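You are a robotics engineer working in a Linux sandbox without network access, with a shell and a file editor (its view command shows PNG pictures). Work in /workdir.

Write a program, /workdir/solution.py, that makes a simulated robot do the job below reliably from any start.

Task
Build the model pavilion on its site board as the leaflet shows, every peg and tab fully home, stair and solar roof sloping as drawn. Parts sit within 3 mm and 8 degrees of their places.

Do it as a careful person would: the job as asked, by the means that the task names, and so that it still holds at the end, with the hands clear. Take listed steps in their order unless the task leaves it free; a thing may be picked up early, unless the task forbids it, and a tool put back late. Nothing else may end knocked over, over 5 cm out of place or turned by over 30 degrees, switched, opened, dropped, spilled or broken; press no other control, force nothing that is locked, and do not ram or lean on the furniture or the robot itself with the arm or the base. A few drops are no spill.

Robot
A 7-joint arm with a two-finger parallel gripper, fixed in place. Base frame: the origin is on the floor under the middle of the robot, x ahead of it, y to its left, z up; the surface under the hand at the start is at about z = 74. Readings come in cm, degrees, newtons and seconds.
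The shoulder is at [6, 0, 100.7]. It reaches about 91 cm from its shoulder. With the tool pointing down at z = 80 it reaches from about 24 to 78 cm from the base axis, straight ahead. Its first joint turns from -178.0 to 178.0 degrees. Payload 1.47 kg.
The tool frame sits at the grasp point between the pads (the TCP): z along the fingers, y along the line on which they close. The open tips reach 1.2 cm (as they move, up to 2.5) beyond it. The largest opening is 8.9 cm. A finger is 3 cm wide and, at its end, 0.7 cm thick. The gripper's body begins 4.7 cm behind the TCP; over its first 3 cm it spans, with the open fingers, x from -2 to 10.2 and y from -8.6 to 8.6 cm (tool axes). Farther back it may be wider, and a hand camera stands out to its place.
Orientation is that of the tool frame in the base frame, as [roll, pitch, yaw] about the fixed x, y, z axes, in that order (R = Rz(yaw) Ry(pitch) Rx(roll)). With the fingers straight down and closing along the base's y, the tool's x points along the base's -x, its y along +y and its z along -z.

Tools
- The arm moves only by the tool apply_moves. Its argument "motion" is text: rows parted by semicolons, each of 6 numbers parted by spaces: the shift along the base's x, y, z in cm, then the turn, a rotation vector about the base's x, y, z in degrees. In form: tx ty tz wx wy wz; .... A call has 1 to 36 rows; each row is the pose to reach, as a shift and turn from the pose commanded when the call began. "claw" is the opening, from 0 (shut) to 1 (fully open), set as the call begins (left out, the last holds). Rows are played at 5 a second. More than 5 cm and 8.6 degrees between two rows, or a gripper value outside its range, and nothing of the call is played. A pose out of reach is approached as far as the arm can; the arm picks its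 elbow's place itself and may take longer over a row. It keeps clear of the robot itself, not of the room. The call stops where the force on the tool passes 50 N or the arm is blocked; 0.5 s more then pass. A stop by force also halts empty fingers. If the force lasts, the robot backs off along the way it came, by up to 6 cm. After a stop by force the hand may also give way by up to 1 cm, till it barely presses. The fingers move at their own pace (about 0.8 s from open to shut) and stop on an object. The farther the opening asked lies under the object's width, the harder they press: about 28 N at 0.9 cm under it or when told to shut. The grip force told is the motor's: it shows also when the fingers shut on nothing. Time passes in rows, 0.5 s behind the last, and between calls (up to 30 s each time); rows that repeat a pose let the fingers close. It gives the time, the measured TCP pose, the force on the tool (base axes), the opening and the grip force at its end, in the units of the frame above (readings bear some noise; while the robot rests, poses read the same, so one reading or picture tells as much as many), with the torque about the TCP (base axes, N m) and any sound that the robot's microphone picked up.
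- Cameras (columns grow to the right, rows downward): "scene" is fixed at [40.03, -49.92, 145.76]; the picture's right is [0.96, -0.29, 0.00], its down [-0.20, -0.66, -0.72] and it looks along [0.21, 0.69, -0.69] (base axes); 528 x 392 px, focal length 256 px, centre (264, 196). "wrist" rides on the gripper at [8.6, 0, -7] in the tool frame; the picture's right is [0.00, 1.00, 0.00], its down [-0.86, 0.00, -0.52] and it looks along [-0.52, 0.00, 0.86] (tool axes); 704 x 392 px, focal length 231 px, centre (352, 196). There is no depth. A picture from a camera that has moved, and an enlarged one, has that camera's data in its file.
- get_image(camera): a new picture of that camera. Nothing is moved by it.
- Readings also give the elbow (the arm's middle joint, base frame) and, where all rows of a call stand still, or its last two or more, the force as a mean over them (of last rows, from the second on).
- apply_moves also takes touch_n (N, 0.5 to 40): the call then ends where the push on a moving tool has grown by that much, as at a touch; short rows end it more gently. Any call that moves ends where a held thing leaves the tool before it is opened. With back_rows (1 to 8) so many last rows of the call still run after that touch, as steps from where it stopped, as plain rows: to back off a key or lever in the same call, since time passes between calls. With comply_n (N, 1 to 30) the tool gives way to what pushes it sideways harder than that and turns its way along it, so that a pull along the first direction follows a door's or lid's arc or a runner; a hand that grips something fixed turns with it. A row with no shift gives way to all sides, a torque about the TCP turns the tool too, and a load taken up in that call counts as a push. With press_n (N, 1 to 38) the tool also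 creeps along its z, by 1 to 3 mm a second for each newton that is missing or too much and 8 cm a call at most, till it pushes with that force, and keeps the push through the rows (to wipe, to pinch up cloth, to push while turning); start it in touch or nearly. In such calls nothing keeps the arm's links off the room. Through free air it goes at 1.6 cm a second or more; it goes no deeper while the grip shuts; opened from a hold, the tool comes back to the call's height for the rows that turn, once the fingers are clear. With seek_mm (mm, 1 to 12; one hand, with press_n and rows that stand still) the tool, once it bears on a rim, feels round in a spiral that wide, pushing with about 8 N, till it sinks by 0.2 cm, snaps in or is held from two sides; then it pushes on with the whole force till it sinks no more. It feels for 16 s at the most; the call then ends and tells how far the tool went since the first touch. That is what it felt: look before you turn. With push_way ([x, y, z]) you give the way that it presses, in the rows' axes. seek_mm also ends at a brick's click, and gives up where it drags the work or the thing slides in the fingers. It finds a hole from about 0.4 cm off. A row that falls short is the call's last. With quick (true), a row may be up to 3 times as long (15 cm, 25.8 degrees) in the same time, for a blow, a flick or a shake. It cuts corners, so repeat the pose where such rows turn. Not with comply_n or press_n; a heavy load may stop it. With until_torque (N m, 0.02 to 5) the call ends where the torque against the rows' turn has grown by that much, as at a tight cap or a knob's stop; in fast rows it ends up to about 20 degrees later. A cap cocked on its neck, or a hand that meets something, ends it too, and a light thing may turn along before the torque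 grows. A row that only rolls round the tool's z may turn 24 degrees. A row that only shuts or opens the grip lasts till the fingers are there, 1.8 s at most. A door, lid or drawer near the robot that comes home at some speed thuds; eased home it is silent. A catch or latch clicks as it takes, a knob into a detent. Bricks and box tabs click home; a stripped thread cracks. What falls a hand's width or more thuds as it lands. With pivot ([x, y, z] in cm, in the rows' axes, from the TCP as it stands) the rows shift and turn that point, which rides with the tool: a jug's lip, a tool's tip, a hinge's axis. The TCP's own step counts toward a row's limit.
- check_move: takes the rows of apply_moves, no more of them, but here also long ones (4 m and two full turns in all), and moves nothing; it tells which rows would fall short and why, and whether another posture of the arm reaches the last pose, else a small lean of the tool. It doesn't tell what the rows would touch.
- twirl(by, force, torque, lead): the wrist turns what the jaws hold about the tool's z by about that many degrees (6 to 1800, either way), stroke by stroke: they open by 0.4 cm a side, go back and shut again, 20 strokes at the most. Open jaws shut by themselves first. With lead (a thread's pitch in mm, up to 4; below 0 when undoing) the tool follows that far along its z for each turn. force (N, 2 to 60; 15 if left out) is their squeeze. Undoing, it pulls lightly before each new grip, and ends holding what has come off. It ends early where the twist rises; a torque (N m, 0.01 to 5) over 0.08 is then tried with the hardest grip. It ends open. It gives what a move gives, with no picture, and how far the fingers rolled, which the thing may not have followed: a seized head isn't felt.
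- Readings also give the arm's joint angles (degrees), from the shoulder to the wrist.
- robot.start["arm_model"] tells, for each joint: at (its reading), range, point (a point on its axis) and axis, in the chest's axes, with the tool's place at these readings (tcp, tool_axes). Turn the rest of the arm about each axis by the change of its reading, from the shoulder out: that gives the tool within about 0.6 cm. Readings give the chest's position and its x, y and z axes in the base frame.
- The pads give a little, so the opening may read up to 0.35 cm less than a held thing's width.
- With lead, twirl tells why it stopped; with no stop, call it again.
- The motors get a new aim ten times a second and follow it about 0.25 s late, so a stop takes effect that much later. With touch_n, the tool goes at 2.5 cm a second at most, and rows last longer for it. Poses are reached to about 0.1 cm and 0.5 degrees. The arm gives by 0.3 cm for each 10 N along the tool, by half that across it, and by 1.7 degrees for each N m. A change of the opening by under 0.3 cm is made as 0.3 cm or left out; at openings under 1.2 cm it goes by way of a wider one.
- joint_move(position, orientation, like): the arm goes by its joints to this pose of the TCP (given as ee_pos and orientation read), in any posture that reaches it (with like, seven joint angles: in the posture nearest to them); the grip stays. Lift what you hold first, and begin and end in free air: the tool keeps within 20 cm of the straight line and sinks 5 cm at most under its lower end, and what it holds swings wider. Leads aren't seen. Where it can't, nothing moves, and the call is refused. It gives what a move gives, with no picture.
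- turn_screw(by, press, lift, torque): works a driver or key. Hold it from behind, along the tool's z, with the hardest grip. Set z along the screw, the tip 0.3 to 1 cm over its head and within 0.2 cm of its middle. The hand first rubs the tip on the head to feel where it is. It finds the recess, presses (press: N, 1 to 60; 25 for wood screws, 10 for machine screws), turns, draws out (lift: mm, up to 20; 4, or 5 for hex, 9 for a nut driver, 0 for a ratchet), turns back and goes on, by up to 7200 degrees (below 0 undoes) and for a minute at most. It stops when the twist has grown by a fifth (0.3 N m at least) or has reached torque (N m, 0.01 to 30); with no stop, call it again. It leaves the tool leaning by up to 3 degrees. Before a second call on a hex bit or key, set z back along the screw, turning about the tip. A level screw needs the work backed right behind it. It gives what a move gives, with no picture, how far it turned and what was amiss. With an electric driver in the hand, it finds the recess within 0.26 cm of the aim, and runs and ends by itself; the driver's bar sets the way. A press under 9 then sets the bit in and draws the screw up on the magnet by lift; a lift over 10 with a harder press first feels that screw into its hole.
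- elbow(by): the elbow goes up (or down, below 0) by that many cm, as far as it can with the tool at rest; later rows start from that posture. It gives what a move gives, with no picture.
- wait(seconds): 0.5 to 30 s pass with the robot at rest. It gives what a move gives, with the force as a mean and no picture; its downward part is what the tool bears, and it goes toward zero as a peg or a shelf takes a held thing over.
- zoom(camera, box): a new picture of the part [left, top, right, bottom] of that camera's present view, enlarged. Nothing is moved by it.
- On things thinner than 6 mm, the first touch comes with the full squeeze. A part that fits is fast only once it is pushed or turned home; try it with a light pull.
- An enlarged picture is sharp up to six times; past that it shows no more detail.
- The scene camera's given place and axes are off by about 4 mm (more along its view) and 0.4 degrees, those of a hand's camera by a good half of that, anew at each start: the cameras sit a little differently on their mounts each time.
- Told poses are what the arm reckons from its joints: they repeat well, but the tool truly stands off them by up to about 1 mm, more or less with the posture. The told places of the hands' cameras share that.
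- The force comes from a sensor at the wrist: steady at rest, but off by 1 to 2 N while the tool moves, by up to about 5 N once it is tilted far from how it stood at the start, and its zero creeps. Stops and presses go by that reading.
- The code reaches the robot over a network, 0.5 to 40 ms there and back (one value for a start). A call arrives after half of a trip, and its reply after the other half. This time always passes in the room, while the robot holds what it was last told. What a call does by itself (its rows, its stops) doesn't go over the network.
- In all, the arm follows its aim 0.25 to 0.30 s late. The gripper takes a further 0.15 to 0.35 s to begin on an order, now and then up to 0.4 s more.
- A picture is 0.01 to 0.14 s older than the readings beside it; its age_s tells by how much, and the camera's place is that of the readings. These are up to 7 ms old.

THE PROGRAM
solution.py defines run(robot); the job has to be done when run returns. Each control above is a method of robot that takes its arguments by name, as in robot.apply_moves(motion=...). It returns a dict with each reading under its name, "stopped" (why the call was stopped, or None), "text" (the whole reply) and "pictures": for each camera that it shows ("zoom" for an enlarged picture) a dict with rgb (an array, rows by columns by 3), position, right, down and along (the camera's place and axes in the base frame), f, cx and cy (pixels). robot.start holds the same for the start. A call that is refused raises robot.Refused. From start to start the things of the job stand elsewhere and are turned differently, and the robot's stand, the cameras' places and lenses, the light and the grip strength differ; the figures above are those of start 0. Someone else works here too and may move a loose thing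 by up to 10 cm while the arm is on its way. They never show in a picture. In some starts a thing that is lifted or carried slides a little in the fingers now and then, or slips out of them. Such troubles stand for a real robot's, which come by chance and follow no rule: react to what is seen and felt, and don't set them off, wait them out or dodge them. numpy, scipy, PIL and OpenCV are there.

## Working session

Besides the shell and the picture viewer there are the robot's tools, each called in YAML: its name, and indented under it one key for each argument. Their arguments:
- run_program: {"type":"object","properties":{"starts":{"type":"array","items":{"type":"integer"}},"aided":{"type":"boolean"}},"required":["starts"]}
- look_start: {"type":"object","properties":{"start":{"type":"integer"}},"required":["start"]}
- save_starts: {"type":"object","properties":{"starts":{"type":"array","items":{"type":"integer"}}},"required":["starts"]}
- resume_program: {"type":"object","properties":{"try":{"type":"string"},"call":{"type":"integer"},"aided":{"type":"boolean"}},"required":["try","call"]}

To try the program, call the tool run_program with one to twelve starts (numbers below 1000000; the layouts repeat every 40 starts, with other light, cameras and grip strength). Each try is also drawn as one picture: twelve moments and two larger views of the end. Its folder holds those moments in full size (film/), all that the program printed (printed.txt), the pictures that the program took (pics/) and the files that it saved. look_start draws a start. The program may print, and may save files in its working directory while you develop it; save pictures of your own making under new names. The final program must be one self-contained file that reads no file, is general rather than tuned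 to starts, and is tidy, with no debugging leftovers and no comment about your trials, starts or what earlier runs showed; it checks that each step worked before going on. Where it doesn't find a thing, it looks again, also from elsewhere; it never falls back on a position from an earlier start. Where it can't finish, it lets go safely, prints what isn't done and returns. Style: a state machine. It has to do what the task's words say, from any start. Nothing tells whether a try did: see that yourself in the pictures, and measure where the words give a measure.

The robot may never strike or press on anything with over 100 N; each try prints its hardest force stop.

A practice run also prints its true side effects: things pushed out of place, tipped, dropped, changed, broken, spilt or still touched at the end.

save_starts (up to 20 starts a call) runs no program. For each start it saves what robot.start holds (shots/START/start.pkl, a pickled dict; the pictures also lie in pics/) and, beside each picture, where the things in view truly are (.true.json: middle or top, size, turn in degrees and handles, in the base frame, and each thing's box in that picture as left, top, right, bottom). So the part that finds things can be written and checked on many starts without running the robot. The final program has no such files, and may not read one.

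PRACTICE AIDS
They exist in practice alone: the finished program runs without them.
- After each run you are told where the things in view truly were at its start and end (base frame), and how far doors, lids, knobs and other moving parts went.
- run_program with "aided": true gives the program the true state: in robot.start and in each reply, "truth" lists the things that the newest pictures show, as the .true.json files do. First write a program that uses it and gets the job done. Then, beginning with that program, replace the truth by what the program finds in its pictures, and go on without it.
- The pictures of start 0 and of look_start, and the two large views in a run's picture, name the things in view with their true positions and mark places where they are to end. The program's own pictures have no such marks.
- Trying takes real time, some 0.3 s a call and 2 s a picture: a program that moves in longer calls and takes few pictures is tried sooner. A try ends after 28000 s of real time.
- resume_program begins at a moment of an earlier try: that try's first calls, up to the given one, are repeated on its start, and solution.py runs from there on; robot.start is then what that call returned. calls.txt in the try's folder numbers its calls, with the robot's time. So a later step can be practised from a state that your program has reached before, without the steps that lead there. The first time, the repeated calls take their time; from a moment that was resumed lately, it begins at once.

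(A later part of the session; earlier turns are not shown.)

```bash
cd /workdir; cat src/g_scene.py
```

```text
# ---------------------------------------------------------------- what is known of the table
TABLE_Z = 74.0
FLAT = np.array([0.25, 0.25, 0.15, 0.4, 0.4, 1.0])      # spread for the board, the racks and the slabs
BUILT = np.array([0.1, 0.1, 0.1, 0.4, 0.4, 0.7])        # and for a part that is home
SEARCH_ORDER = (FLOOR, ROOF, END_WALL, SCREEN, WALL, DOME, STAIRS, ROUND_TREE, POINTED_TREE, SOLAR, CORE, LANTERN, COLUMN)


def calibrated(board, pictures):
    """The camera's pose on its mount that makes these pictures agree on the board, and the board's pose."""
    fits = [(p, fit(board, [p], [], FLAT * 2)) for p in pictures]
    seen = [(p.told, inv(p.T) @ fitted.T) for p, fitted in fits if fitted.support > 0.45 and fitted.edges > 300]

    def errors(x):
        mount, T = nudged(np.eye(4), x[:6]), nudged(board.T, x[6:])
        rows = [x[:6] / np.repeat([0.25, 0.005], 3), T[2, :2] / 0.001]
        for told, local in seen:
            rows.append(offset(told @ mount @ local, T) / np.repeat([0.002 * np.linalg.norm(local[:3, 3]), 0.003], 3))
        return np.concatenate(rows)

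    x = least_squares(errors, np.zeros(12), loss='soft_l1').x
    return nudged(np.eye(4), x[:6]), nudged(board.T, x[6:])


def loaded(kind, places):
    """A rack or the board with parts at these places on it, as one kind."""
    solids = [(s.colour, s.points) for s in kind.shape.solids]
    solids += [(s.colour, apply(T, s.points)) for part, T in places for s in part.shape.solids]
    return Kind(kind.name, Shape(solids, kind.shape.marks, 0.4), kind.colour)


class Scene:
    """The table and the things on it. built holds the parts that are home, by their step in the leaflet."""

    def __init__(self):
        self.table = self.board = self.leaflet = None
        self.racks, self.loose, self.built, self.phantoms = [], [], {}, []

    @property
    def parts(self):
        return self.loose + list(self.built.values())

    def things(self, *but):
        return [t for t in [self.board, self.leaflet] + self.racks + self.parts if t is not None and t not in but]

    def room(self, *but):
        return Room(self.table.z, self.things(*but))

    def finder(self, pictures, *but):
        return Finder(pictures, self.table, self.things(*but), self.phantoms)

    def forget(self, thing):
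        self.racks, self.loose = ([t for t in group if t is not thing] for group in (self.racks, self.loose))
        self.built = {step: t for step, t in self.built.items() if t is not thing}

    def reject(self, thing):
        self.forget(thing)
        self.phantoms.append(thing)

    def lacking(self):
        """The kinds of which some part isn't known."""
        return set(Counter(kind for kind, _, _ in LEAFLET_STEPS) - Counter(t.kind for t in self.parts))

    # ------------------------------------------------------------ the model
    def host(self, step):
        """The thing that the step's part sits on."""
        return next((t for t in self.built.values() if t.kind is LEAFLET_STEPS[step][1]), self.board)

    def seat(self, step):
        return self.board.T @ LEAFLET_STEPS[step][2]

    def is_home(self, thing, step):
        seat, points = self.seat(step), thing.kind.shape.points
        shift, turned = apart(thing.kind, thing.T, seat)
        proud = (apply(aligned(thing.kind, thing.T, seat), points) - apply(seat, points))[:, 2].max()
        return thing.kind is LEAFLET_STEPS[step][0] and shift < 0.4 and turned < 6 and proud < 0.28

    def tally(self):
        """Counts the loose parts that are home as built; returns the first step that is still to do, or None."""
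        for step in range(len(LEAFLET_STEPS)):
            for thing in self.loose:
                if step not in self.built and self.is_home(thing, step):
                    self.forget(thing)
                    self.built[step] = Thing(thing.kind, self.seat(step))
        return next((step for step in range(len(LEAFLET_STEPS)) if step not in self.built), None)

    def exposed(self):
        """The steps whose parts no slab has locked in, or may lie on unknown."""
        if self.lacking() & set(SLABS):
            return ()
        return range(max([s for s, t in self.built.items() if t.kind in SLABS], default=0), len(LEAFLET_STEPS))

    def move_board(self, T):
        self.board.T = T
        for step, thing in self.built.items():
            thing.T = self.seat(step)

    def on_board(self, thing):
        low, high = BOARD.shape.blocks[1, :, :2]
        local = apply(inv(self.board.T), thing.middle)[:2]
        return (local > low).all() and (local < high).all()

    def free_spot(self, shoulder, part):
        """A place on the bare table with room for the hand all round, within easy reach and near the part."""
        others = self.things(part)
        grid = np.array([shoulder[:2] + r * turn(Z, a)[:2, 0] for r in range(30, 68, 3) for a in range(-120, 121, 4)])
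        points = np.insert(grid, 2, 0, axis=1)
        room = np.array([self.table.inside(p) + 3 for p in grid])
        for thing in others:
            outline = cv2.convexHull(apply(thing.T, thing.kind.shape.points)[:, :2].astype(np.float32))
            room = np.minimum(room, [-cv2.pointPolygonTest(outline, (x, y), True) for x, y in grid.tolist()])
        reach = np.linalg.norm(grid - shoulder[:2], axis=1)
        away = np.linalg.norm((points - part.middle)[:, :2], axis=1)
        return grid[np.argmax(np.minimum(room, 15) - 0.12 * np.abs(reach - 48) - 0.03 * away)]

    # ------------------------------------------------------------ taking in pictures
    def find_racks(self, pictures):
        for kind, places in RACKED.items():
            places = [(part, level(x, y, 0)) for part, x, y in places if part in self.lacking()]
            if all(rack.kind is not kind for rack in self.racks):
                rack, merit = self.finder(pictures).find(loaded(kind, places))
                if merit > LIKELY:
                    self.racks.append(Thing(kind, rack.T))
                    for part, T in places:
                        self.loose += [Thing(part, rack.T @ T)] * (part in self.lacking())

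    def find_parts(self, pictures, kinds=SEARCH_ORDER):
        """Looks for those parts of these kinds that aren't known: at the seat that is next, then anywhere."""
        step = self.tally()
        due = None if step is None else Thing(LEAFLET_STEPS[step][0], self.seat(step))
        if due and due.kind in kinds and due.kind in self.lacking():
            there = self.verify(due, pictures)
            self.loose += [there] if there and there.support > 0.75 else []
        for kind in kinds:
            while kind in self.lacking():
                finder = self.finder(pictures)
                if kind in SLABS and due and kind is due.kind:      # it may lie on the pegs that are to carry it
                    finder.flats.append(Thing(kind, shifted(due.T, (PEG - SLAB) * Z)))
                thing, merit = finder.find(kind)
                if merit <= LIKELY:
                    break
                self.loose.append(thing)

    @staticmethod
    def in_view(thing, picture, others):
        """Whether the picture shows most of the thing, or a good piece of a flat one."""
        outline = thing.kind.shape.outline(apply(inv(thing.T), picture.eye))
        share = len(Trace(thing, picture, others, 0).points) / len(outline)
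        return share > (0.15 if thing.kind in FLAT_KINDS else 0.55)

    def verify(self, thing, pictures, *held):
        """The thing measured anew, None if it is gone, or a copy without edges if the pictures don't show its place."""
        others = self.things(thing) + list(held)
        pictures = [p for p in pictures if p.scale(thing.middle) > 7]
        if not any(self.in_view(thing, p, others) for p in pictures):
            return Thing(thing.kind, thing.T)
        pictures = [p for p in pictures if p.shows(apply(thing.T, thing.kind.shape.cloud)).any()]
        finder, spread = Finder(pictures, self.table, others), FLAT if thing.kind in FLAT_KINDS else STILL
        near = fit(thing, pictures, others, spread)
        if near.support < 0.75:
            far = fit(thing, pictures, others, 3.5 * spread)
            if far.support > near.support + 0.1 and (far.support > 0.8 or finder.merit(far) > LIKELY):
                return far
        return near if near.support > CLEAR or finder.merit(near) > LIKELY else None

    def track(self, pictures, *held):
        """Measures the board anew where the pictures show it; False if it isn't where it was."""
        self.move_board(level(*self.board.T[:2, 3], self.table.z + BOARD_TOP, yaw_of(self.board.T)))
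        board = self.verify(self.board, pictures, *held)
        if board is not None:
            self.move_board(board.T)
        return board is not None

    def seat_in(self, pictures, step, *held):
        """The step's seat as these pictures show it, or None if the board or its host isn't where it was."""
        host = self.host(step)
        if not self.track(pictures, *held):
            return None
        seen = host if host is self.board else fit(host, pictures, self.things() + list(held), BUILT)
        if seen.edges > 250 and seen.support < 0.5:
            return None
        agrees = seen.edges > 150 and seen.support > 0.7 and apart(host.kind, seen.T, host.T)[0] < 0.25
        return (seen.T @ inv(host.T) if agrees else np.eye(4)) @ self.seat(step)

    def review_built(self, pictures):
        """Takes the built parts that the pictures show out of place for loose; forgets and returns those that seem gone."""
        gone = []
        for step in sorted(self.built, reverse=True):
            thing = self.built[step]
            seen = self.verify(thing, pictures) if step in self.exposed() else Thing(thing.kind, thing.T)
            if seen and seen.edges:
                seen = self.finder(pictures, thing).likeliest(seen, 4.0)
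            if seen and not self.is_home(seen, step):
                self.forget(thing)
                self.loose.append(seen)
            elif not seen and thing.kind not in SLABS:
                self.forget(thing)
                gone.append(thing)
        return gone

    def review(self, pictures):
        """Measures anew the racks and loose parts that the pictures show; forgets and returns those that seem gone."""
        gone = []
        for thing in self.racks + self.loose:
            seen = self.verify(thing, pictures)
            if seen is None:
                self.forget(thing)
                gone.append(thing)
            elif thing.support < seen.support or apart(thing.kind, thing.T, seen.T)[0] > 0.4:
                thing.T, thing.support = seen.T, seen.support
        return gone

    def find_board(self, pictures):
        """Follows the board, with what is built on it, also to a new place; tells whether it is known."""
        if self.track(pictures):
            return True
        places = [(t.kind, inv(self.board.T) @ t.T) for t in self.built.values()]
        board, merit = self.finder(pictures, self.board, *self.built.values()).find(loaded(BOARD, places))
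        if merit > LIKELY:
            self.move_board(board.T)
        return merit > LIKELY and self.track(pictures)

    def update(self, pictures):
        """Brings all that is known in line with the pictures; tells whether everything is accounted for."""
        self.find_parts(pictures, SLABS)
        tracked = self.find_board(pictures)
        gone = self.review(pictures) + (self.review_built(pictures) if tracked else [])
        self.find_racks(pictures)
        self.find_parts(pictures)
        for thing in gone:      # it may only be hidden by a part that has been found since
            if thing.kind in self.lacking() and self.verify(thing, pictures):
                self.loose.append(thing)
        return tracked and not self.lacking()
```

```bash
cd /workdir; cat src/h_build.py
```

```text
# ---------------------------------------------------------------- the builder
ENTRY = 0.8     # how far the peg's end stands over its hole while the two are measured
IN_HAND = np.array([0.25, 0.06, 0.25, 1.0, 4.0, 1.0])   # spread for a part in the fingers, in the tool's frame
HOPS = sorted(((0.15 * i, 0.15 * j) for i in range(-4, 5) for j in range(-2, 3)), key=lambda h: np.hypot(h[0], 1.7 * h[1]))
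OVERLOOKS = ((0, 52), (38, 52), (50, 34), (0, 32), (-50, 34), (-38, 52))    # bearing from the board's, and radius
SIDES = ((0, 25), (-70, -6), (70, -6), (-120, -6), (120, -6), (0, -8), (0, 40))  # twist and lean of views of one place


class Hand:
    """The arm with its camera and the part that it holds. H is that part's pose in the tool's frame."""

    def __init__(self, robot, scene):
        self.robot, self.scene, self.arm = robot, scene, Arm(robot)
        self.chain = self.arm.chain
        self.camera = inv(self.arm.T) @ camera_of(robot.start['pictures']['wrist'])
        self.mount = np.eye(4)
        self.kind = self.H = None

    @property
    def load(self):
        return Thing(self.kind, self.arm.T @ self.H)

    def hold(self, kind, H):
        self.kind, self.H, self.arm.held = kind, H, self.arm.opening

    def let_go(self, opening):
        self.kind, self.H, self.arm.held = None, None, 0.0
        self.arm.grip(opening)

    def travel(self, goal, opening=None):
        """Takes the hand, and what it holds, to the goal by a clear way; tells whether it got there."""
        arm, held = self.arm, self.H is not None
        if arm.q[5] < 0 or self.chain.solve(arm.T, limited=False) is None:
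            self.soar(self.vantage(self.chain.bearing(arm.T[:3, 3]), 50))
        arm.raise_elbow()
        blocks = hand_blocks(*sorted(round(w, 1) for w in (arm.opening, arm.opening if opening is None else opening)))
        path = route(self.scene.room(), self.chain, arm.T, goal, blocks, (self.H, self.kind.shape.blocks) if held else None)
        if path is None:
            return False
        step = 3.0 if held else 4.0
        rows = between(arm.T, path[0], 2.0) + [path[0]] * bool(path[0][2, 3] > arm.T[2, 3] + 0.5)
        for T, following in zip(path[1:], path[2:] + [None]):
            if following is None or len(between(rows[-1], following, step)) > 1:
                rows += between(rows[-1], T, step)
        if arm.follow(rows, opening) or not arm.at(path[-1]):
            return False
        return not arm.line(goal, 0.5 if held else 2.0, rest=1, **(dict(touch_n=5) if held else {}))

    def visit(self, T, opening=0.0):
        """The same for a place to look from, which has to be well clear of all things."""
        return self.scene.room().gap(T, hand_blocks(0, round(opening, 1)), 3) > 2.5 and self.travel(T, opening)

    def picture(self, raw):
        return Picture(raw, self.arm.T, self.arm.opening, self.mount)

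    def look(self, *things):
        """The camera's picture, and an enlarged one of these things."""
        whole = self.picture(self.robot.get_image(camera='wrist')['pictures']['wrist'])
        size = np.array(whole.size)
        uv = np.clip(whole.project(np.vstack([apply(t.T, t.kind.shape.points) for t in things])), 0, size)
        share = np.clip(((np.ptp(uv, axis=0) + 2.0 * whole.scale(things[0].middle)) / size).max(), 0.25, 0.6)
        corner = np.clip((uv.min(0) + uv.max(0) - share * size) / 2, 0, size * (1 - share))
        frame = np.r_[corner, corner + share * size].astype(int).tolist()
        return [whole, self.picture(self.robot.zoom(camera='wrist', box=frame)['pictures']['zoom'])]

    def scan(self):
        """The camera's whole view at twice the detail."""
        whole = self.robot.get_image(camera='wrist')['pictures']['wrist']
        h, w = whole['rgb'].shape[:2]
        quarters = [self.robot.zoom(camera='wrist', box=[x, y, x + w // 2, y + h // 2])['pictures']['zoom']
                    for y in (0, h // 2) for x in (0, w // 2)]
        return self.picture(mosaic(whole, quarters))

    def facing(self, point, distance, R, high=0.25):
        """The tool's pose with that rotation that shows the point in the picture, high over the finger tips."""
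        return pose(point - R @ apply(self.camera, distance * unit((0, -high, 1))), R)

    def attitude(self, point, twist=0.0, lean=28.0):
        """A rotation of the tool for looking at the point; these defaults look straight down."""
        return turn(Z, self.chain.bearing(point) + 180 + twist) @ turn(Y, lean) @ DOWN

    def look_round(self, point, distance, sides, count):
        """Views of the point from so many of the sides."""
        views = (self.scan() for side in sides if self.visit(self.facing(point, distance, self.attitude(point, *side))))
        return list(itertools.islice(views, count))

    def look_across(self, part, tool, opening):
        """Close pictures of the part from another side than the one that the camera has in that pose of the tool."""
        upright = swung(tool[:3, 2], -Z) @ tool[:3, :3]
        twist = yaw_of(upright @ self.attitude(part.middle, 0, 0).T)
        for aside in np.copysign(70, twist) * np.array([-1, 1, 0]):
            if self.visit(self.facing(part.middle, 19, self.attitude(part.middle, twist + aside, -10)), opening):
                return self.look(part)
        return []

    def vantage(self, bearing, radius):
        """The tool's pose that looks straight down on that place from high over it."""
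        point = np.r_[self.chain.shoulder[:2] + radius * turn(Z, bearing)[:2, 0], TABLE_Z]
        return self.facing(point, 47, self.attitude(point), 0.0)

    def soar(self, T):
        """Goes up, then by the joints to a vantage; tells whether it got there."""
        arm, q, opening = self.arm, self.chain.solve(T), 0 if self.H is None else None
        if arm.T[2, 3] < TABLE_Z + 30:
            arm.line(shifted(arm.T, Z * (TABLE_Z + 36 - arm.T[2, 3])), opening=opening)
        if arm.q[5] < 0:    # a wrist that has folded over can rise only with the tool leaning outward
            arm.line(pose(T[:3, 3], swung(arm.T[:3, 2], T[:3, 2]) @ arm.T[:3, :3]))
        return q is not None and arm.swing(T, q) and not arm.line(T, rest=1, opening=opening)

    def overlook(self, bearing, places):
        """Views of the table from high over these places."""
        vantages = [self.vantage(bearing + aside, radius) for aside, radius in places]
        return [self.scan() for T in vantages if self.soar(T) or self.scene.board and self.visit(T)]

    def measure_load(self, pictures):
        """Measures where the part is in the fingers; tells whether it is known. It may have slid or swung far."""
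        frame = self.arm.T @ pose((0, 0, tip_of(self.arm.opening) - 0.8))
        seen = fit(self.load, pictures, self.scene.things(), IN_HAND, frame)
        if seen.support < 0.7:
            far = fit(self.load, pictures, self.scene.things(), 3 * IN_HAND, frame)
            seen = far if far.support > seen.support + 0.12 else seen
        if seen.support > 0.55:
            self.H = inv(self.arm.T) @ seen.T
        return seen.support > 0.55 or seen.edges < 60


class Builder:
    """The state machine. Each state is a method that does one thing and returns the next state."""

    def __init__(self, robot):
        self.scene = Scene()
        self.hand = Hand(robot, self.scene)
        self.arm, self.chain = self.hand.arm, self.hand.chain
        self.views = []
        self.step = 0
        self.part = self.take = self.put = None
        self.seating = True     # whether the part goes to its seat or to a rest on the table
        self.trouble = None     # where to begin a search
        self.barred = []
        self.tries = Counter()
        self.failure = None

    def run(self):
        state = self.survey
        while state is not None:
            state = self.do(state)

    def do(self, state):
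        try:
            return state()
        except Slipped:
            return self.let_down if self.arm.opening > 0.3 else self.recover
        except self.hand.robot.Refused as refusal:
            if self.spent('refused', 3):
                return None if state == self.finish else self.give_up(f'the robot refuses: {refusal}')
            return self.choose if self.hand.H is None else self.set_aside

    def spent(self, what, limit):
        """Counts a try at something in this step; tells whether there were too many."""
        self.tries[what, self.step] += 1
        return self.tries[what, self.step] > limit

    def give_up(self, why):
        self.failure = why
        return self.finish

    # ------------------------------------------------------------ states: getting to know the table
    def survey(self):
        scene, hand = self.scene, self.hand
        first, views = self.chain.bearing(self.arm.T[:3, 3]), []
        for aside in np.sign(first) * np.array([0, -40, 40, -80, 80]):
            views += hand.overlook(first, [(aside, 52)])
            scene.table = Table(TABLE_Z, views, self.chain.shoulder[:2] - 120)
            board, merit = scene.finder(views).find(BOARD)
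            if merit > 1.1:
                break
        else:
            return self.give_up('the site board was not found')
        scene.board = board
        self.views = hand.overlook(self.chain.bearing(board.middle), OVERLOOKS)
        scene.board = fit(board, self.views, [], np.array([0.5, 0.5, 1.0, 0.2, 0.2, 2.0]))
        scene.table = Table(scene.board.T[2, 3] - BOARD_TOP, self.views, self.chain.shoulder[:2] - 120)
        scene.leaflet = find_leaflet(self.views, scene.table, self.chain.shoulder)
        return self.calibrate

    def calibrate(self):
        scene, hand = self.scene, self.hand
        self.views += hand.look_round(scene.board.middle, 25, ((-110, -5), (-50, -12), (0, 25), (50, -12), (110, -5)), 5)
        hand.mount, scene.board.T = calibrated(scene.board, self.views)
        scene.table.z = scene.board.T[2, 3] - BOARD_TOP
        for picture in self.views:
            picture.remount(hand.mount)
        return self.take_stock

    def take_stock(self):
        self.scene.leaflet = find_leaflet(self.views, self.scene.table, self.chain.shoulder)
        self.scene.find_racks(self.views)
        self.scene.find_parts(self.views)
        self.views = []
        return self.search if self.scene.lacking() else self.choose

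    def search(self):
        """Looks round the place of a trouble, then farther afield, till all parts are known."""
        scene, hand = self.scene, self.hand
        bearing = self.chain.bearing(scene.board.middle)
        rounds = [lambda: hand.look_round(self.trouble, 26, SIDES, 3)] * (self.trouble is not None)
        rounds += [lambda: hand.overlook(bearing, OVERLOOKS)]
        rounds += [lambda p=p: hand.look_round(p, 32, SIDES, 2) for p in scene.table.places(self.chain.shoulder)]
        for look in rounds:
            if scene.update(look()):
                break
        self.trouble = None
        return self.choose

    # ------------------------------------------------------------ states: planning
    def choose(self):
        scene = self.scene
        self.step = scene.tally()
        if self.step is None:
            return self.inspect
        kind = LEAFLET_STEPS[self.step][0]
        if self.spent('choose', 16):
            return self.give_up(f'the {kind.name} would not go home')
        if all(t.kind is not kind for t in scene.loose):
            return self.give_up(f'the {kind.name} was not found') if self.spent('search', 1) else self.search
        for self.part, holds in self.plans(kind):
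            if holds:
                self.take, self.put = holds
                self.seating = scene.is_home(Thing(self.part.kind, self.put.T), self.step)
                return self.approach
        self.part = next(t for t in scene.loose if t.kind is kind)
        self.trouble = self.part.middle
        return self.give_up(f'there is no way to take the {kind.name}') if self.spent('plan', 4) else self.drag

    def plans(self, kind):
        """What to move next, best first: the part, and the holds if there are any."""
        scene, seat = self.scene, self.scene.seat(self.step)
        strays = [t for t in scene.loose if scene.on_board(t)]
        parts = [t for t in strays if t.kind is kind] or [t for t in scene.loose if t.kind is kind]
        parts.sort(key=lambda t: abs(t.T[2, 2]) < 0.99)
        for stray in strays:
            if stray.kind is not kind and Room(-np.inf, [stray]).gap(seat, kind.shape.blocks) < 1:
                yield stray, self.clearing(stray)
        for part in parts:
            yield part, self.planner(part).transfer(kind, part.T, seat, AWKWARD)
        for part in parts:
            yield part, self.planner(part).detour(kind, part.T, seat, scene.free_spot(self.chain.shoulder, part))
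        for other in sorted(scene.loose, key=lambda t: np.linalg.norm(t.middle - parts[0].middle)):
            if other is not parts[0] and (other in strays or np.linalg.norm(other.middle - parts[0].middle) < 12):
                yield other, self.clearing(other)

    def planner(self, *but):
        return Planner(self.chain, self.hand.camera[:3, 3], self.scene.room(*but), self.barred)

    def clearing(self, part):
        """The holds that take a part out of the way."""
        planner = self.planner(part)
        rests = planner.rests(part.kind, self.scene.free_spot(self.chain.shoulder, part))
        return planner.cheapest(part.kind, part.T, rests)[1]

    # ------------------------------------------------------------ states: taking a part
    def approach(self):
        scene, hand, part, take = self.scene, self.hand, self.part, self.take
        opening, pictures = take.grasp.width + take.play, []
        if tilt_of(aligned(part.kind, part.T, np.eye(4))) > 10 or angle_between(take.tool[:3, 2], -Z) > 20:
            pictures += hand.look_across(part, take.tool, opening)
        if not hand.travel(withdrawn(take.tool, HOVER), opening):
            return self.back_off
        pictures += hand.look(part)
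        seen, merit = scene.finder(pictures, part).confirm(part)
        near = [t for t in scene.loose if t is not part and np.linalg.norm(t.middle - part.middle) < 16]
        if merit < LIKELY and seen.support < 0.8:
            scene.reject(part)
        moved = any(scene.verify(t, pictures[::2]) is None for t in near) and not self.spent('neighbours', 2)
        if moved or part not in scene.loose:
            self.trouble = part.middle
            return self.search
        shift, turned = apart(part.kind, seen.T, part.T)
        part.T, take.T = seen.T, aligned(part.kind, seen.T, take.T)
        return self.choose if shift > 0.5 or turned > 8 or scene.is_home(part, self.step) else self.pick

    def pick(self):
        arm, take = self.arm, self.take
        arm.line(withdrawn(take.tool, HOVER - 1.5), 1.0)
        touched = arm.line(take.tool, 0.5, touch_n=4) or arm.line(take.tool)
        if touched and arm.T[2, 3] > take.tool[2, 3] + 0.3:
            return self.back_off
        arm.grip(0)
        if not -0.45 < arm.opening - take.grasp.width < 0.3:
            arm.grip(take.grasp.width + take.play)
            return self.back_off
        error = offset(inv(arm.T) @ take.tool, np.eye(4))
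        self.scene.forget(self.part)
        self.hand.hold(self.part.kind, nudged(np.eye(4), error * [1, 0, 1, 0, 1, 0]) @ inv(take.grasp.G))
        return self.release if arm.rise(2.0, 0.4) else self.carry

    def back_off(self):
        """After a failed try to take a part: up again, and rather not that way once more."""
        self.barred.append(self.take.tool)
        self.arm.line(withdrawn(self.arm.aim, HOVER), 1.0, rest=1)
        return self.choose

    def drag(self):
        """Draws a part that can't be taken where it lies into the open, if that can be done."""
        arm, way = self.arm, self.planner(self.part).haul(self.part, self.scene.table)
        if way and self.hand.travel(shifted(way[0], 4 * Z), 0):
            if arm.line(shifted(way[0], -0.8 * Z), 0.25, touch_n=3):
                end = shifted(arm.T, way[1][:3, 3] - way[0][:3, 3])
                arm.follow([arm.T] * 5 + between(arm.T, end, 0.3) + [end], press_n=6, push_way=[0, 0, -1])
            arm.rise(5)
        self.scene.reject(self.part)
        return self.search

    def let_down(self):
        """Lowers a part that hangs anyhow in the fingers till it touches something."""
        self.arm.held = 0.0
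        self.arm.line(shifted(self.arm.aim, (self.scene.table.z - self.arm.aim[2, 3]) * Z), 0.5, touch_n=3)
        return self.recover

    def recover(self):
        """The part has left the hand: up and away from it, and look where it lies."""
        self.trouble = np.r_[self.hand.load.middle[:2], self.scene.table.z + 3]
        self.hand.let_go(self.arm.opening + 0.8)
        self.arm.rise(5)
        return self.search

    # ------------------------------------------------------------ states: placing a part
    def tool_for(self, up):
        """The tool's pose that has the held part that far over its goal."""
        kind, H = self.hand.kind, self.hand.H
        return shifted(aligned(kind, self.put.T, self.put.tool @ H), up * Z) @ inv(H)

    @property
    def short(self):
        """How far the held part stands over its goal."""
        return self.hand.load.middle[2] - Thing(self.hand.kind, self.tool_for(0) @ self.hand.H).middle[2]

    def carry(self):
        if self.hand.travel(self.tool_for(PEG + ENTRY)):
            return self.align
        self.arm.rise(4)
        return self.set_aside if self.spent('carry', 1) else self.carry

    def align(self):
        scene, hand, arm = self.scene, self.hand, self.arm
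        for _ in range(3):
            pictures = hand.look(hand.load, Thing(hand.kind, self.tool_for(0) @ hand.H))
            known = hand.measure_load(pictures)
            if self.seating:
                seat = scene.seat_in(pictures, self.step, hand.load)
                if seat is None or not known:
                    self.trouble = self.put.T[:3, 3]
                    return self.set_aside
                self.put.T = aligned(hand.kind, seat, self.put.T)
            d = offset(self.tool_for(PEG + ENTRY), arm.T)
            if np.linalg.norm(d[:2]) < 0.25 and np.linalg.norm(d[3:]) < 0.025:
                break
            arm.line(self.tool_for(PEG + ENTRY), 0.3, rest=1, touch_n=5)
        return self.insert if self.seating else self.lay_down

    def insert(self):
        """Feels for the hole: down till it touches, and if that is the rim, up, a little aside and down again."""
        arm = self.arm
        across = unit(arm.T[:3, 1] * [1, 1, 0])
        hops = [x * np.cross(Z, across) + y * across for x, y in HOPS[:(5, 13, 25)[self.tries['insert', self.step] % 3]]]
        felt, over = [], PEG + 0.25
        while hops:
            hop = hops.pop(0)
            arm.line(shifted(self.tool_for(over), hop), 0.3)
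            arm.line(shifted(self.tool_for(-0.9), hop), 0.1, touch_n=9)
            felt.append((self.short, hop))
            (lowest, best), rim = min(felt, key=lambda f: f[0]), max(short for short, _ in felt)
            if self.short < max(0.12, rim - 0.36):
                return self.release
            if rim > PEG + 0.5:     # that is no rim
                break
            if lowest < rim - 0.36 and best is not hop:
                hops.insert(0, best)
                felt = [f for f in felt if f[1] is not best]
            over = max(over, rim + 0.35)
            arm.line(shifted(arm.aim, (over - self.short) * Z), 0.3)
        self.tries['insert', self.step] += 1
        arm.line(self.tool_for(max(PEG, self.short) + ENTRY), 0.3, rest=1)
        if self.tries['insert', self.step] % 3:
            return self.align
        self.trouble = self.put.T[:3, 3]
        return self.set_aside

    def set_aside(self):
        """Finds a rest on the table for the part as it is held."""
        hand, planner = self.hand, self.planner()
        grasp = Grasp(inv(hand.H), self.take.grasp.width, 0.0)
        rests = planner.rests(hand.kind, self.scene.free_spot(self.chain.shoulder, hand.load))
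        holds = [(risk, planner.hold(hand.kind, T, grasp)) for risk, T in rests]
        holds = [(risk + hold.cost, hold) for risk, hold in holds if hold]
        self.seating = False
        if not holds or self.spent('set aside', 6):
            return self.let_down
        self.put = min(holds, key=lambda h: h[0])[1]
        return self.carry

    def lay_down(self):
        self.arm.line(self.tool_for(0.6), 0.3, rest=1)
        self.arm.line(self.tool_for(-0.5), 0.1, touch_n=3)
        return self.release

    def release(self):
        self.part = self.hand.load
        self.hand.let_go(self.put.grasp.width + self.put.play)
        self.arm.line(withdrawn(self.arm.aim, 5), 1.0, rest=1)
        return self.check

    def check(self):
        """Looks whether the part stands where it was left; choose then counts it as built if that is its seat."""
        scene, part = self.scene, self.part
        pictures = self.hand.look(part)
        if self.seating and scene.track(pictures, part) and apart(part.kind, part.T, scene.seat(self.step))[0] < 1:
            part.T = scene.seat(self.step)
        part = scene.finder(pictures).likeliest(fit(part, pictures, scene.things(), STILL), 3.0)
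        scene.loose.append(part)
        if part.support > CLEAR and (scene.is_home(part, self.step) or not self.seating) and self.trouble is None:
            return self.choose
        self.trouble = part.middle if self.trouble is None else self.trouble
        return self.search

    # ------------------------------------------------------------ states: the end
    def inspect(self):
        """Looks the whole model over once more."""
        scene = self.scene
        scene.update(self.hand.look_round(apply(scene.board.T, (2, -2, 8)), 26, SIDES, 3))
        if scene.tally() is None or self.spent('inspect', 2):
            return self.finish
        self.trouble = scene.board.middle
        return self.search

    def finish(self):
        self.arm.rise(max(TABLE_Z + 30 - self.arm.T[2, 3], 0), ROW_SHIFT)
        left = [kind.name for step, (kind, _, _) in enumerate(LEAFLET_STEPS) if step not in self.scene.built]
        if left:
            print(f'Not done, as {self.failure or "the last look shows"}: {", ".join(left)}')
        return None


def run(robot):
    Builder(robot).run()
```

```bash
cd /workdir; cat exp/dbg.py; cat dev.py; cat sm.sh lg.sh cl.sh; cat tmp/edit.py; cat tmp/u7.py tmp/x3.py; cat exp/scen1.py
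```

```text
# ======== development wrapper (not part of the final program)
import pickle,time,traceback,sys,base64
np.set_printoptions(suppress=True,precision=2,linewidth=200)
KN={k:n for n,k in list(globals().items()) if isinstance(k,Kind) and n.isupper()}
LOG=open('log.txt','w'); T0=time.time()
def log(*a): print(*a,file=LOG,flush=True)
class Spy:
    def __init__(s,r): s._r=r; s.start=r.start; s.Refused=r.Refused; s.n=0; s.t=0; s.drop=None
    def __getattr__(s,name):
        def call(**k):
            if name=='apply_moves' and s.drop and k['motion'].count(';')>3:
                rows=k['motion'].split(';'); n=max(1,int(len(rows)*s.drop.pop(0))); s.drop=None
                r=s._r.apply_moves(motion=';'.join(rows[:n])); s._r.apply_moves(motion='0 0 0 0 0 0',claw=min(1,(r['width']+1)/8.88))
                r=s._r.apply_moves(motion='0 0 0 0 0 0',claw=0); s.n+=3; r['stopped']='made drop'; log('  !! made drop',r['ee_pos']); return r
            try: r=getattr(s._r,name)(**k); s.n+=1
            except s.Refused as e: log('  !! refused',name,str(e)[:150]); raise
            if r.get('stopped') and 'as much as was asked' not in r['stopped']: log('  !! stop',f'#{s.n}',r['stopped'][:70],r['ee_pos'])
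            if 'out of reach' in r.get('text',''): log('  !! short',f'#{s.n}',r['text'].split('arm can:')[-1][:90].strip(),r['joint angles'])
            if 'ee_pos' in r:
                s.t=r['t']
                m=k.get('motion',''); kk={a:b for a,b in k.items() if a not in('motion','like','position','orientation')}
                log(f"   #{s.n} {name} n={m.count(';')+1} last=[{' '.join('%.2f'%float(v) for v in m.split(';')[-1].split())}] {kk} -> p={r['ee_pos']} o={r['orientation']} F={r['contact_force']} w={r['width']} g={r['grip_force']} el={r['elbow'][2]} q={[round(a) for a in r['joint angles']]}", ('STOP '+str(r['stopped'])) if r['stopped'] else '', *[l for l in r['text'].split('\n') if 'sound' in l.lower() or 'heard' in l.lower() or 'short' in l.lower()])
            return r
        return call
SPY=None; SHEET=[]
def crop(p,t,things,size=260):
    c=p.project(t.middle); h=(t.kind.shape.radius*1.15+0.5)*p.scale(t.middle); k=size/2/h
    M=np.array([[k,0,size/2-k*c[0]+0.5*k-0.5],[0,k,size/2-k*c[1]+0.5*k-0.5]])
    im=cv2.warpAffine(np.clip(p.rgb,0,255).astype(np.uint8)[...,::-1].copy(),M,(size,size),flags=cv2.INTER_LINEAR)
    for u,v in (Trace(t,p,things,0.1).uv-c)*k+size/2:
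        if 0<=u<size and 0<=v<size: im[int(v),int(u)]=(255,0,255)
    return im
_fit=fit
def fit(thing,pictures,others,spread,frame=None):
    r=_fit(thing,pictures,others,spread,frame)
    who=sys._getframe(1).f_code.co_name
    if who=='<listcomp>': who=sys._getframe(2).f_code.co_name
    if who not in('refined','likeliest','calibrated','verify','review','review_built'):
        d=offset(r.T,thing.T)
        if frame is not None: d=np.r_[frame[:3,:3].T@(apply(r.T@inv(thing.T),frame[:3,3])-frame[:3,3]),frame[:3,:3].T@d[3:]]
        log(f"  fit[{who}] #{SPY.n} {thing.kind.name}: d={d[:3]} r={np.degrees(d[3:])} sup={r.support:.2f} n={r.edges:.0f} at {r.T[:3,3]} tilt {tilt_of(r.T):.1f}")
        im=crop(pictures[0 if thing.kind.shape.radius>7 else -1],r,[o for o in others if o is not thing])
        cv2.putText(im,f'{SPY.n} {who} {r.support:.2f}',(2,12),0,0.42,(0,255,255),1); SHEET.append(im)
        FITS.append((SPY.n,who,KN.get(thing.kind),thing.T,r.T,spread,frame,[(KN[o.kind],o.T) for o in others if o is not thing],[(p.T,p.tool,p.opening,p.f,p.centre) for p in pictures]))
    return r
FITS=[]
_find=Finder.find
def find(s,kind,*a,**k):
    t0=time.time(); t,m=_find(s,kind,*a,**k)
    log(f"  find {kind.name}: {m:.2f}",*(() if t is None else (t.middle,f'yaw {yaw_of(t.T):.0f} tilt {tilt_of(t.T):.0f} sup {t.support:.2f}')),f'{time.time()-t0:.1f}s'); return t,m
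Finder.find=find
_lik=Finder.likeliest
def likeliest(s,t,m):
    r=_lik(s,t,m)
    if r is not t: log(f"  !! flipped[{sys._getframe(1).f_code.co_name}] #{SPY.n} {t.kind.name} tilt {tilt_of(t.T):.0f}>{tilt_of(r.T):.0f} lead {evidence(r,t,s.pictures,s.known)-evidence(t,r,s.pictures,s.known):.1f}")
    return r
Finder.likeliest=likeliest
_ver=Scene.verify
def verify(s,t,pictures,*a):
    r=_ver(s,t,pictures,*a); who=sys._getframe(1).f_code.co_name
    if r is None: log(f"  !! gone[{who}] #{SPY.n} {t.kind.name} {t.middle}")
    elif r.edges and (r.support<0.75 or apart(t.kind,t.T,r.T)[0]>0.25): log(f"  verify[{who}] #{SPY.n} {t.kind.name} sup {r.support:.2f} off",np.array(apart(t.kind,t.T,r.T)))
    return r
Scene.verify=verify
class Pk(pickle.Pickler):
    def persistent_id(s,o):
        if isinstance(o,Kind): return KN[o]
        if isinstance(o,type) and o.__name__ in('Thing','Scene','Table','Hold','Grasp','Chain'): return o.__name__
class Un(pickle.Unpickler):
    def persistent_load(s,n): return globals()[n]
import io
def dump(b):
    d={k:v for k,v in vars(b).items() if k not in('hand','arm','views','barred')}
    d['hand_']={k:v for k,v in vars(b.hand).items() if k not in('robot','arm')}; d['held_']=b.arm.held
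    f=io.BytesIO(); Pk(f).dump(d); return f.getvalue()
DROPS={}; DROPP=0; SEED=0; SCEN=None; CAP=(4500,1300)
def run(robot):
    global SPY
    SPY=Spy(robot); snaps={}; events=[]
    if RESUME:
        n,name,blob=RESUME; b=Builder.__new__(Builder); vars(b).update(Un(io.BytesIO(base64.b64decode(blob))).load()); SPY.n=n
        b.hand=Hand.__new__(Hand); vars(b.hand).update(b.hand_); b.hand.robot=SPY; b.barred=[]; b.tries=Counter()
        b.views=[]; b.arm=b.hand.arm=Arm.__new__(Arm); b.arm.robot=SPY; b.arm.chain=b.chain; b.arm.held=b.held_
        b.arm.reading=robot.start if 'ee_pos' in robot.start else SPY.wait(seconds=0.5); b.arm.aim=b.arm.T; state=getattr(b,name)
    else:
        b=Builder(SPY); state=b.survey
    rng=np.random.default_rng([SEED,int(abs(robot.start.get('ee_pos',[0])[0])*100),int(robot.start['pictures']['wrist']['rgb'].sum()) if 'wrist' in robot.start.get('pictures',{}) else 0])
    drops={k:[rng.uniform(0.1,1.1)] for k in range(20) if rng.random()<DROPP}
    script=SCEN and SCEN(b); top,T1=-1,time.time()
    drops.update({k:list(v) for k,v in DROPS.items()})
    try:
        while state is not None:
            if SCEN and state==b.choose:
                state=next(script,None)
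                if state is None: break
            was=state.__name__
            if (b.step or 0)>top: top,T1=b.step,time.time()
            if time.time()-T0>CAP[0] or time.time()-T1>CAP[1]: print('CAPPED at step',b.step); break
            if was=='approach' and b.step>=STOP: break
            log(f"[{was}] step {b.step} call {SPY.n} t={SPY.t:.0f} real={time.time()-T0:.0f}")
            snaps[len(snaps)]=(SPY.n,was,b.step,dump(b))
            if was in('recover','back_off','set_aside','search','lay_down','drag'): events.append(f'{b.step}:{was[:4]}')
            SPY.drop=drops.get(b.step) if was=='carry' and b.seating else None
            n0=SPY.n; state=b.do(state)
            if was=='insert' and b.hand.H is not None:
                P=b.hand.load.T; d=offset(P,aligned(b.part.kind,b.scene.seat(b.step),P)); log('  == seated',b.part.kind.name,d[:3],np.degrees(d[3:]),'in tool',b.arm.T[:3,:3].T@d[:3],'calls',SPY.n-n0,'->',state and state.__name__)
                if SPY.n-n0>8: events.append(f'{b.step}:hops{(SPY.n-n0)//3}')
            if was=='calibrate': log('  mount',b.hand.mount[:3,3],np.degrees(rotvec(b.hand.mount[:3,:3])),'board',b.scene.board.T[:3,3],yaw_of(b.scene.board.T))
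            if was=='choose' and state==b.approach:
                log('  grasp',b.part.kind.name,'G',b.take.grasp.G[:3,3],'z',b.take.grasp.G[:3,2],'w %.1f'%b.take.grasp.width,'costs %.2f %.2f %.2f'%(b.take.grasp.cost,b.take.cost,b.put.cost),'play',b.take.play,b.put.play,'lean %.0f>%.0f'%tuple(angle_between(h.tool[:3,2],-Z) for h in (b.take,b.put)),'seat' if b.seating else f'rest {b.put.T[:3,3]} {-b.put.T[2,:3]}')
    except Exception:
        log(traceback.format_exc()); print(traceback.format_exc()[-600:])
    print('built',len(b.scene.built),'real %.0f s'%(time.time()-T0),*events)
    pickle.dump(dict(snaps=snaps,fits=FITS),open('dbg.pkl','wb'))
    for i in range(0,len(SHEET),35):
        S=SHEET[i:i+35]; S+=[S[0]*0]*(-len(S)%7)
        cv2.imwrite(f'sheet{i//35}.jpg',np.vstack([np.hstack(S[j:j+7]) for j in range(0,len(S),7)]))
import glob,pickle,json,sys,time
for _f in sorted(glob.glob('/workdir/src/*.py')): exec(compile(open(_f).read(),_f,'exec'))
np.set_printoptions(suppress=True,precision=3,linewidth=200)
NAMES={'grey lift core':CORE,'white column':COLUMN,'orange wall':WALL,'yellow end wall':END_WALL,'teal window screen':SCREEN,'round tree':ROUND_TREE,'pointed tree':POINTED_TREE,'red stair':STAIRS,'solar roof':SOLAR,'gold lantern':LANTERN,'white upper floor':FLOOR,'grey roof':ROOF,'blue dome':DOME,'model site board':BOARD}
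def truth(s):
    out={}
    for c in ('scene','wrist'):
        for x in json.load(open(f'/workdir/shots/{s}/pics/000_{c}.true.json'))['things']: out[(x['name'],tuple(x['centre']))]=x
    return [x for x in out.values() if x['name'] in NAMES]
def tpose(x):
    k=NAMES[x['name']]; T=level(*x['centre'],x['yaw']); return k,T@pose(-k.shape.middle)
def survey_pics(path,mount=np.eye(4)):
    D=pickle.load(open(path,'rb')); out=[]
    for d in D['log']:
        st=d['state']; T=pose(st['ee_pos'],Rotation.from_euler('xyz',st['orientation'],degrees=True).as_matrix())
        out.append(Picture(mosaic(d['full'],d['tiles']),T,st['width'],mount))
    return out
def draw(p,things,scale=1,col=(255,0,255),others=None):
    im=np.clip(p.rgb,0,255).astype(np.uint8)[...,::-1].copy()
    if scale!=1: im=cv2.resize(im,None,fx=scale,fy=scale,interpolation=cv2.INTER_AREA if scale<1 else cv2.INTER_CUBIC)
    for t in things:
        tr=Trace(t,p,[o for o in (things if others is None else others) if o is not t],0.1)
        for u,v in tr.uv*scale: im[min(int(v),im.shape[0]-1),min(int(u),im.shape[1]-1)]=col
    return im
def tile(ims,cols):
    h=max(i.shape[0] for i in ims); w=max(i.shape[1] for i in ims); rows=(len(ims)+cols-1)//cols
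    M=np.zeros((rows*h,cols*w,3),np.uint8)
    for k,i in enumerate(ims): M[k//cols*h:k//cols*h+i.shape[0],k%cols*w:k%cols*w+i.shape[1]]=i
    return M
def world(s):
    o,K=pickle.load(open(f'tmp/w{s}.pkl','rb')); tb=Table.__new__(Table); tb.z=74.0; tb.outline=o
    return tb,[Thing(globals()[n],T) for n,T in K]
def crop(p,t,things=None,size=240,half=None):
    c=p.project(t.middle); h=(half or t.kind.shape.radius*1.5+0.8)*p.scale(t.middle); k=size/2/h
    M=np.array([[k,0,size/2-k*c[0]+0.5*k-0.5],[0,k,size/2-k*c[1]+0.5*k-0.5]])
    im=cv2.warpAffine(np.clip(p.rgb,0,255).astype(np.uint8)[...,::-1].copy(),M,(size,size),flags=cv2.INTER_CUBIC)
    tr=Trace(t,p,[o for o in things or [] if o is not t],0.1)
    for u,v in (tr.uv-c)*k+size/2:
        if 0<=u<size and 0<=v<size: im[int(v),int(u)]=(255,0,255)
    return im
import io,os
class Un(pickle.Unpickler):
    def persistent_load(s,n): return globals()[n]
def rdir(r): return glob.glob(f'/workdir/runs/{r}*')[0] if not os.path.isdir(f'/workdir/runs/{r}') else f'/workdir/runs/{r}'
def snap(r,call,name=None):
    S=pickle.load(open(rdir(r)+'/dbg.pkl','rb'))['snaps']
    n,nm,step,blob=[s for s in S.values() if s[0]==call and name in(None,s[1])][0]
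    b=Builder.__new__(Builder); vars(b).update(Un(io.BytesIO(blob)).load()); b.camera=b.hand_['camera']; b.mount=b.hand_['mount']; b.barred=[]; vars(b.scene).setdefault('phantoms',[]); return b
@lru_cache(None)
def calls_of(r):
    """(number as in log.txt, name) of all calls"""
    C=[[int(l.split()[0]),l.split()[3]] for l in open(rdir(r)+'/calls.txt')]
    if r.startswith('026'):
        n=0
        for l in open(rdir(r)+'/log.txt'):
            if l.startswith('   #'): n=int(l.split()[0][1:])
            if l.startswith('['): n=int(l.split()[4])
            if '!! refused' in l:
                k=next(i for i,c in enumerate(C) if c[0]>n and c[1] not in('get_image','zoom'))
                for c in C[k:]: c[0]+=1
    return C
def raw(r,call):
    C=[c[0] for c in calls_of(r) if c[1] in('get_image','zoom')]
    F=sorted([f for f in glob.glob(rdir(r)+'/pics/*.png') if '/000_' not in f],key=lambda f:int(os.path.basename(f).split('_')[0]))
    f=F[C.index(call)-len(C)]; j=json.load(open(f[:-4]+'.json'))
    return dict({k:np.array(v) if isinstance(v,list) else v for k,v in j.items()},rgb=cv2.imread(f)[...,::-1].copy())
def pic(r,call,b,opening=0,scan=False):
    w=raw(r,call)
    if scan: w=mosaic(w,[raw(r,call+i) for i in range(1,5)])
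    return Picture(w,camera_of(w)@inv(b.camera),opening,b.mount)
def scans(r,b,upto,since=0):
    C=calls_of(r)
    return [pic(r,c[0],b,0,True) for i,c in enumerate(C) if c[1]=='get_image' and since<=c[0]<=upto and [x[1] for x in C[i+1:i+5]]==['zoom']*4]
@lru_cache(None)
def metas(r):
    C=[c[0] for c in calls_of(r) if c[1] in('get_image','zoom')]
    F=sorted([f for f in glob.glob(rdir(r)+'/pics/*.json') if '/000_' not in f and 'true' not in f],key=lambda f:int(os.path.basename(f).split('_')[0]))
    return [(c,json.load(open(f))) for c,f in zip(C[-len(F):],F[-len(C):])]
@lru_cache(12)
def rawpic(r,c,scan):
    w=raw(r,c); return mosaic(w,[raw(r,c+i) for i in range(1,5)]) if scan else w
def logged(r,n,T,tool,op,f,centre):
    for c,j in metas(r)[::-1]:
        if c<=n and np.linalg.norm(T[:3,3]-j['position'])<0.7 and T[:3,2]@j['along']>0.999 and T[:3,0]@j['right']>0.999:
            for k in (1,2):
                if abs(k*j['f']-f)<0.01 and abs(k*j['cx']-centre[0])<0.01 and abs(k*j['cy']-centre[1])<0.01:
                    p=Picture(rawpic(r,c,k==2),tool,op,np.eye(4)); p.T=T; return p
def fits(r,kinds=None,who=None,calls=None,most=2):
    for n,w,k,T0,T1,spread,frame,others,ps in pickle.load(open(rdir(r)+'/dbg.pkl','rb'))['fits']:
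        if (kinds is None or k in kinds) and (who is None or w in who) and len(ps)<=most and (calls is None or n in calls):
            yield n,w,k,T0,T1,spread,frame,[Thing(globals()[a],T) for a,T in others],[logged(r,n,*p) for p in ps]
#!/bin/bash
# sm.sh run step-from step-to [width]: the log of some steps, without calls and good fits
awk -v a=$2 -v b=$3 '/^\[/{s=$3} s>=a&&s<=b' runs/$1*/log.txt | grep -v '^   #' | grep -v '^\[\(approach\|pick\|carry\|align\|release\|check\|insert\)' | grep -v 'fit\[.*sup=\(0.[89]\|1.0\)' | grep -v 'verify\[.*sup 0.[789].*off \[0.[01]' | grep -v 'gone\[find_parts' | sed 's/  */ /g; s/\[ /[/g; s/ \]/]/g; s/stopped in row//; s/; the commanded pose is//' | cut -c1-${4:-165}
#!/bin/bash
# lg.sh run from-call to-call [width]: the log between two calls, without the calls
awk -v a=${2:-0} -v b=${3:-99999} '/^   #/{n=substr($1,2)+0} /^\[/{n=$5+0} n>=a&&n<=b' runs/$1*/log.txt | grep -v '^   #' | grep -v '^\[\(approach\|pick\|carry\|align\|release\|check\|insert\)' | sed 's/  */ /g; s/\[ /[/g; s/ \]/]/g' | cut -c1-${4:-150}
#!/bin/bash
# cl.sh run from-call to-call: the calls
awk -v a=$2 -v b=$3 '/^   #/{n=substr($1,2)+0; if(n>=a&&n<=b)print}' runs/$1*/log.txt | sed 's/  */ /g; s/apply_moves//; s/the force on the tool changed.*/touch/; s/stopped in //' | cut -c1-230
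def sub(f,a,b,n=1):
    s=open(f).read(); assert s.count(a)>=1,(f,a); open(f,'w').write(s.replace(a,b,n))
def between(f,a,b,new):
    s=open(f).read(); i=s.index(a); j=s.index(b,i) if b else len(s); open(f,'w').write(s[:i]+new+s[j:])
from dev import *
r,c0,c1=sys.argv[1],int(sys.argv[2]),int(sys.argv[3])
b=snap(r,c0,'search'); P=scans(r,b,c1,c0); sc=b.scene
before=list(sc.parts)
t0=time.time(); sc.update(P); print('%.1fs'%(time.time()-t0),'lacking',[k.name for k in sc.lacking()])
new=[t for t in sc.parts if t not in before]; ims=[]
for t in new:
    print(t.kind.name,t.middle,'tilt %.0f sup %.2f merit %.2f'%(tilt_of(t.T),t.support,sc.finder(P,t).merit(t)))
    ims+=[crop(p,t,sc.things(),330) for p in P[:4]]
if len(sys.argv)>4:
    t=Thing(COLUMN,pose([float(a) for a in sys.argv[4:7]])@pose(-COLUMN.shape.middle)); ims+=[crop(p,t,[],330,9) for p in P[:4]]
cv2.imwrite('tmp/a.png',tile(ims,min(4,len(P))))
from dev import *
r='026_start10'
S=pickle.load(open(rdir(r)+'/dbg.pkl','rb'))['snaps']; c=[s[0] for s in S.values() if s[1]=='take_stock'][0]
b=snap(r,c,'take_stock'); L=find_leaflet(scans(r,b,c)[1:],b.scene.table,b.chain.shoulder)
b=snap(r,225,'search'); sc=b.scene; sc.leaflet=L
P=scans(r,b,246,225); print(sc.update(P)); part=sc.loose[-1]; print(part.middle,apply(inv(L.T),part.middle),L.T[:3,:3].T@part.T[:3,2])
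class H: camera=b.camera
b.hand=H; t0=time.time(); h=b.planner(part).transfer(COLUMN,part.T,sc.seat(4),AWKWARD); print(h,time.time()-t0)
h=b.planner(part).detour(COLUMN,part.T,sc.seat(4),sc.free_spot(b.chain.shoulder,part)); print(h,time.time()-t0)
print(b.planner(part).haul(part,sc.table))
def show(b,kind): 
    for t in b.scene.loose:
        if t.kind is kind: print(kind.name,t.middle.round(1),'tilt %.0f'%tilt_of(t.T))
def SCEN(b):
    sc=b.scene
    part=[t for t in sc.loose if t.kind is SCREEN][0]
    goals=[]
    for host in [sc.board]+sc.racks:
        lo,hi=host.kind.shape.blocks[-1]; c=(lo+hi)/2
        for a,half in ((0,1),(90,0),(180,1),(270,0)):
            for x in (-4,0,4): goals.append((0,host.T@level(c[0],c[1],lo[2],a)@pose((x,-(hi-lo)[half]/2-0.75,0.62),turn(X,12))))
    goals=[g for g in goals if sc.room(part).gap(g[1],np.array([[[-5,-8,2],[5,-1.5,4]]]))>0.3 and sc.table.inside(apply(g[1],(0,-5,0)))>6]
    print(len(goals),"goals"); b.part,b.seating=part,False; b.take,b.put=b.planner(part).cheapest(SCREEN,part.T,goals)[1]
    yield b.approach
    show(b,SCREEN)
    for i in range(2):
        b.part=max([t for t in sc.loose if t.kind is SCREEN],key=lambda t:abs(t.T[2,1])); b.trouble=b.part.middle
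        h=b.planner(b.part).transfer(SCREEN,b.part.T,b.part.T); print('takeable',bool(h))
        if h and i: break
        yield b.drag
        show(b,SCREEN)
    part=[t for t in sc.loose if t.kind is DOME][0]; spot=sc.free_spot(b.chain.shoulder,part)
    goals=[(0,DOME.resting(turn(Z,a)@turn(Y,100),*spot,sc.table.z+0.3)) for a in range(0,360,30)]
    b.part,b.seating=part,False; b.take,b.put=b.planner(part).cheapest(DOME,part.T,goals)[1]
    yield b.approach
    for i in range(3):
        show(b,DOME); part=[t for t in sc.loose if t.kind is DOME][0]
        if tilt_of(part.T)<10: break
        b.part,b.seating=part,False; b.take,b.put=b.planner(part).detour(DOME,part.T,sc.seat(13),sc.free_spot(b.chain.shoulder,part),())
        yield b.approach
```

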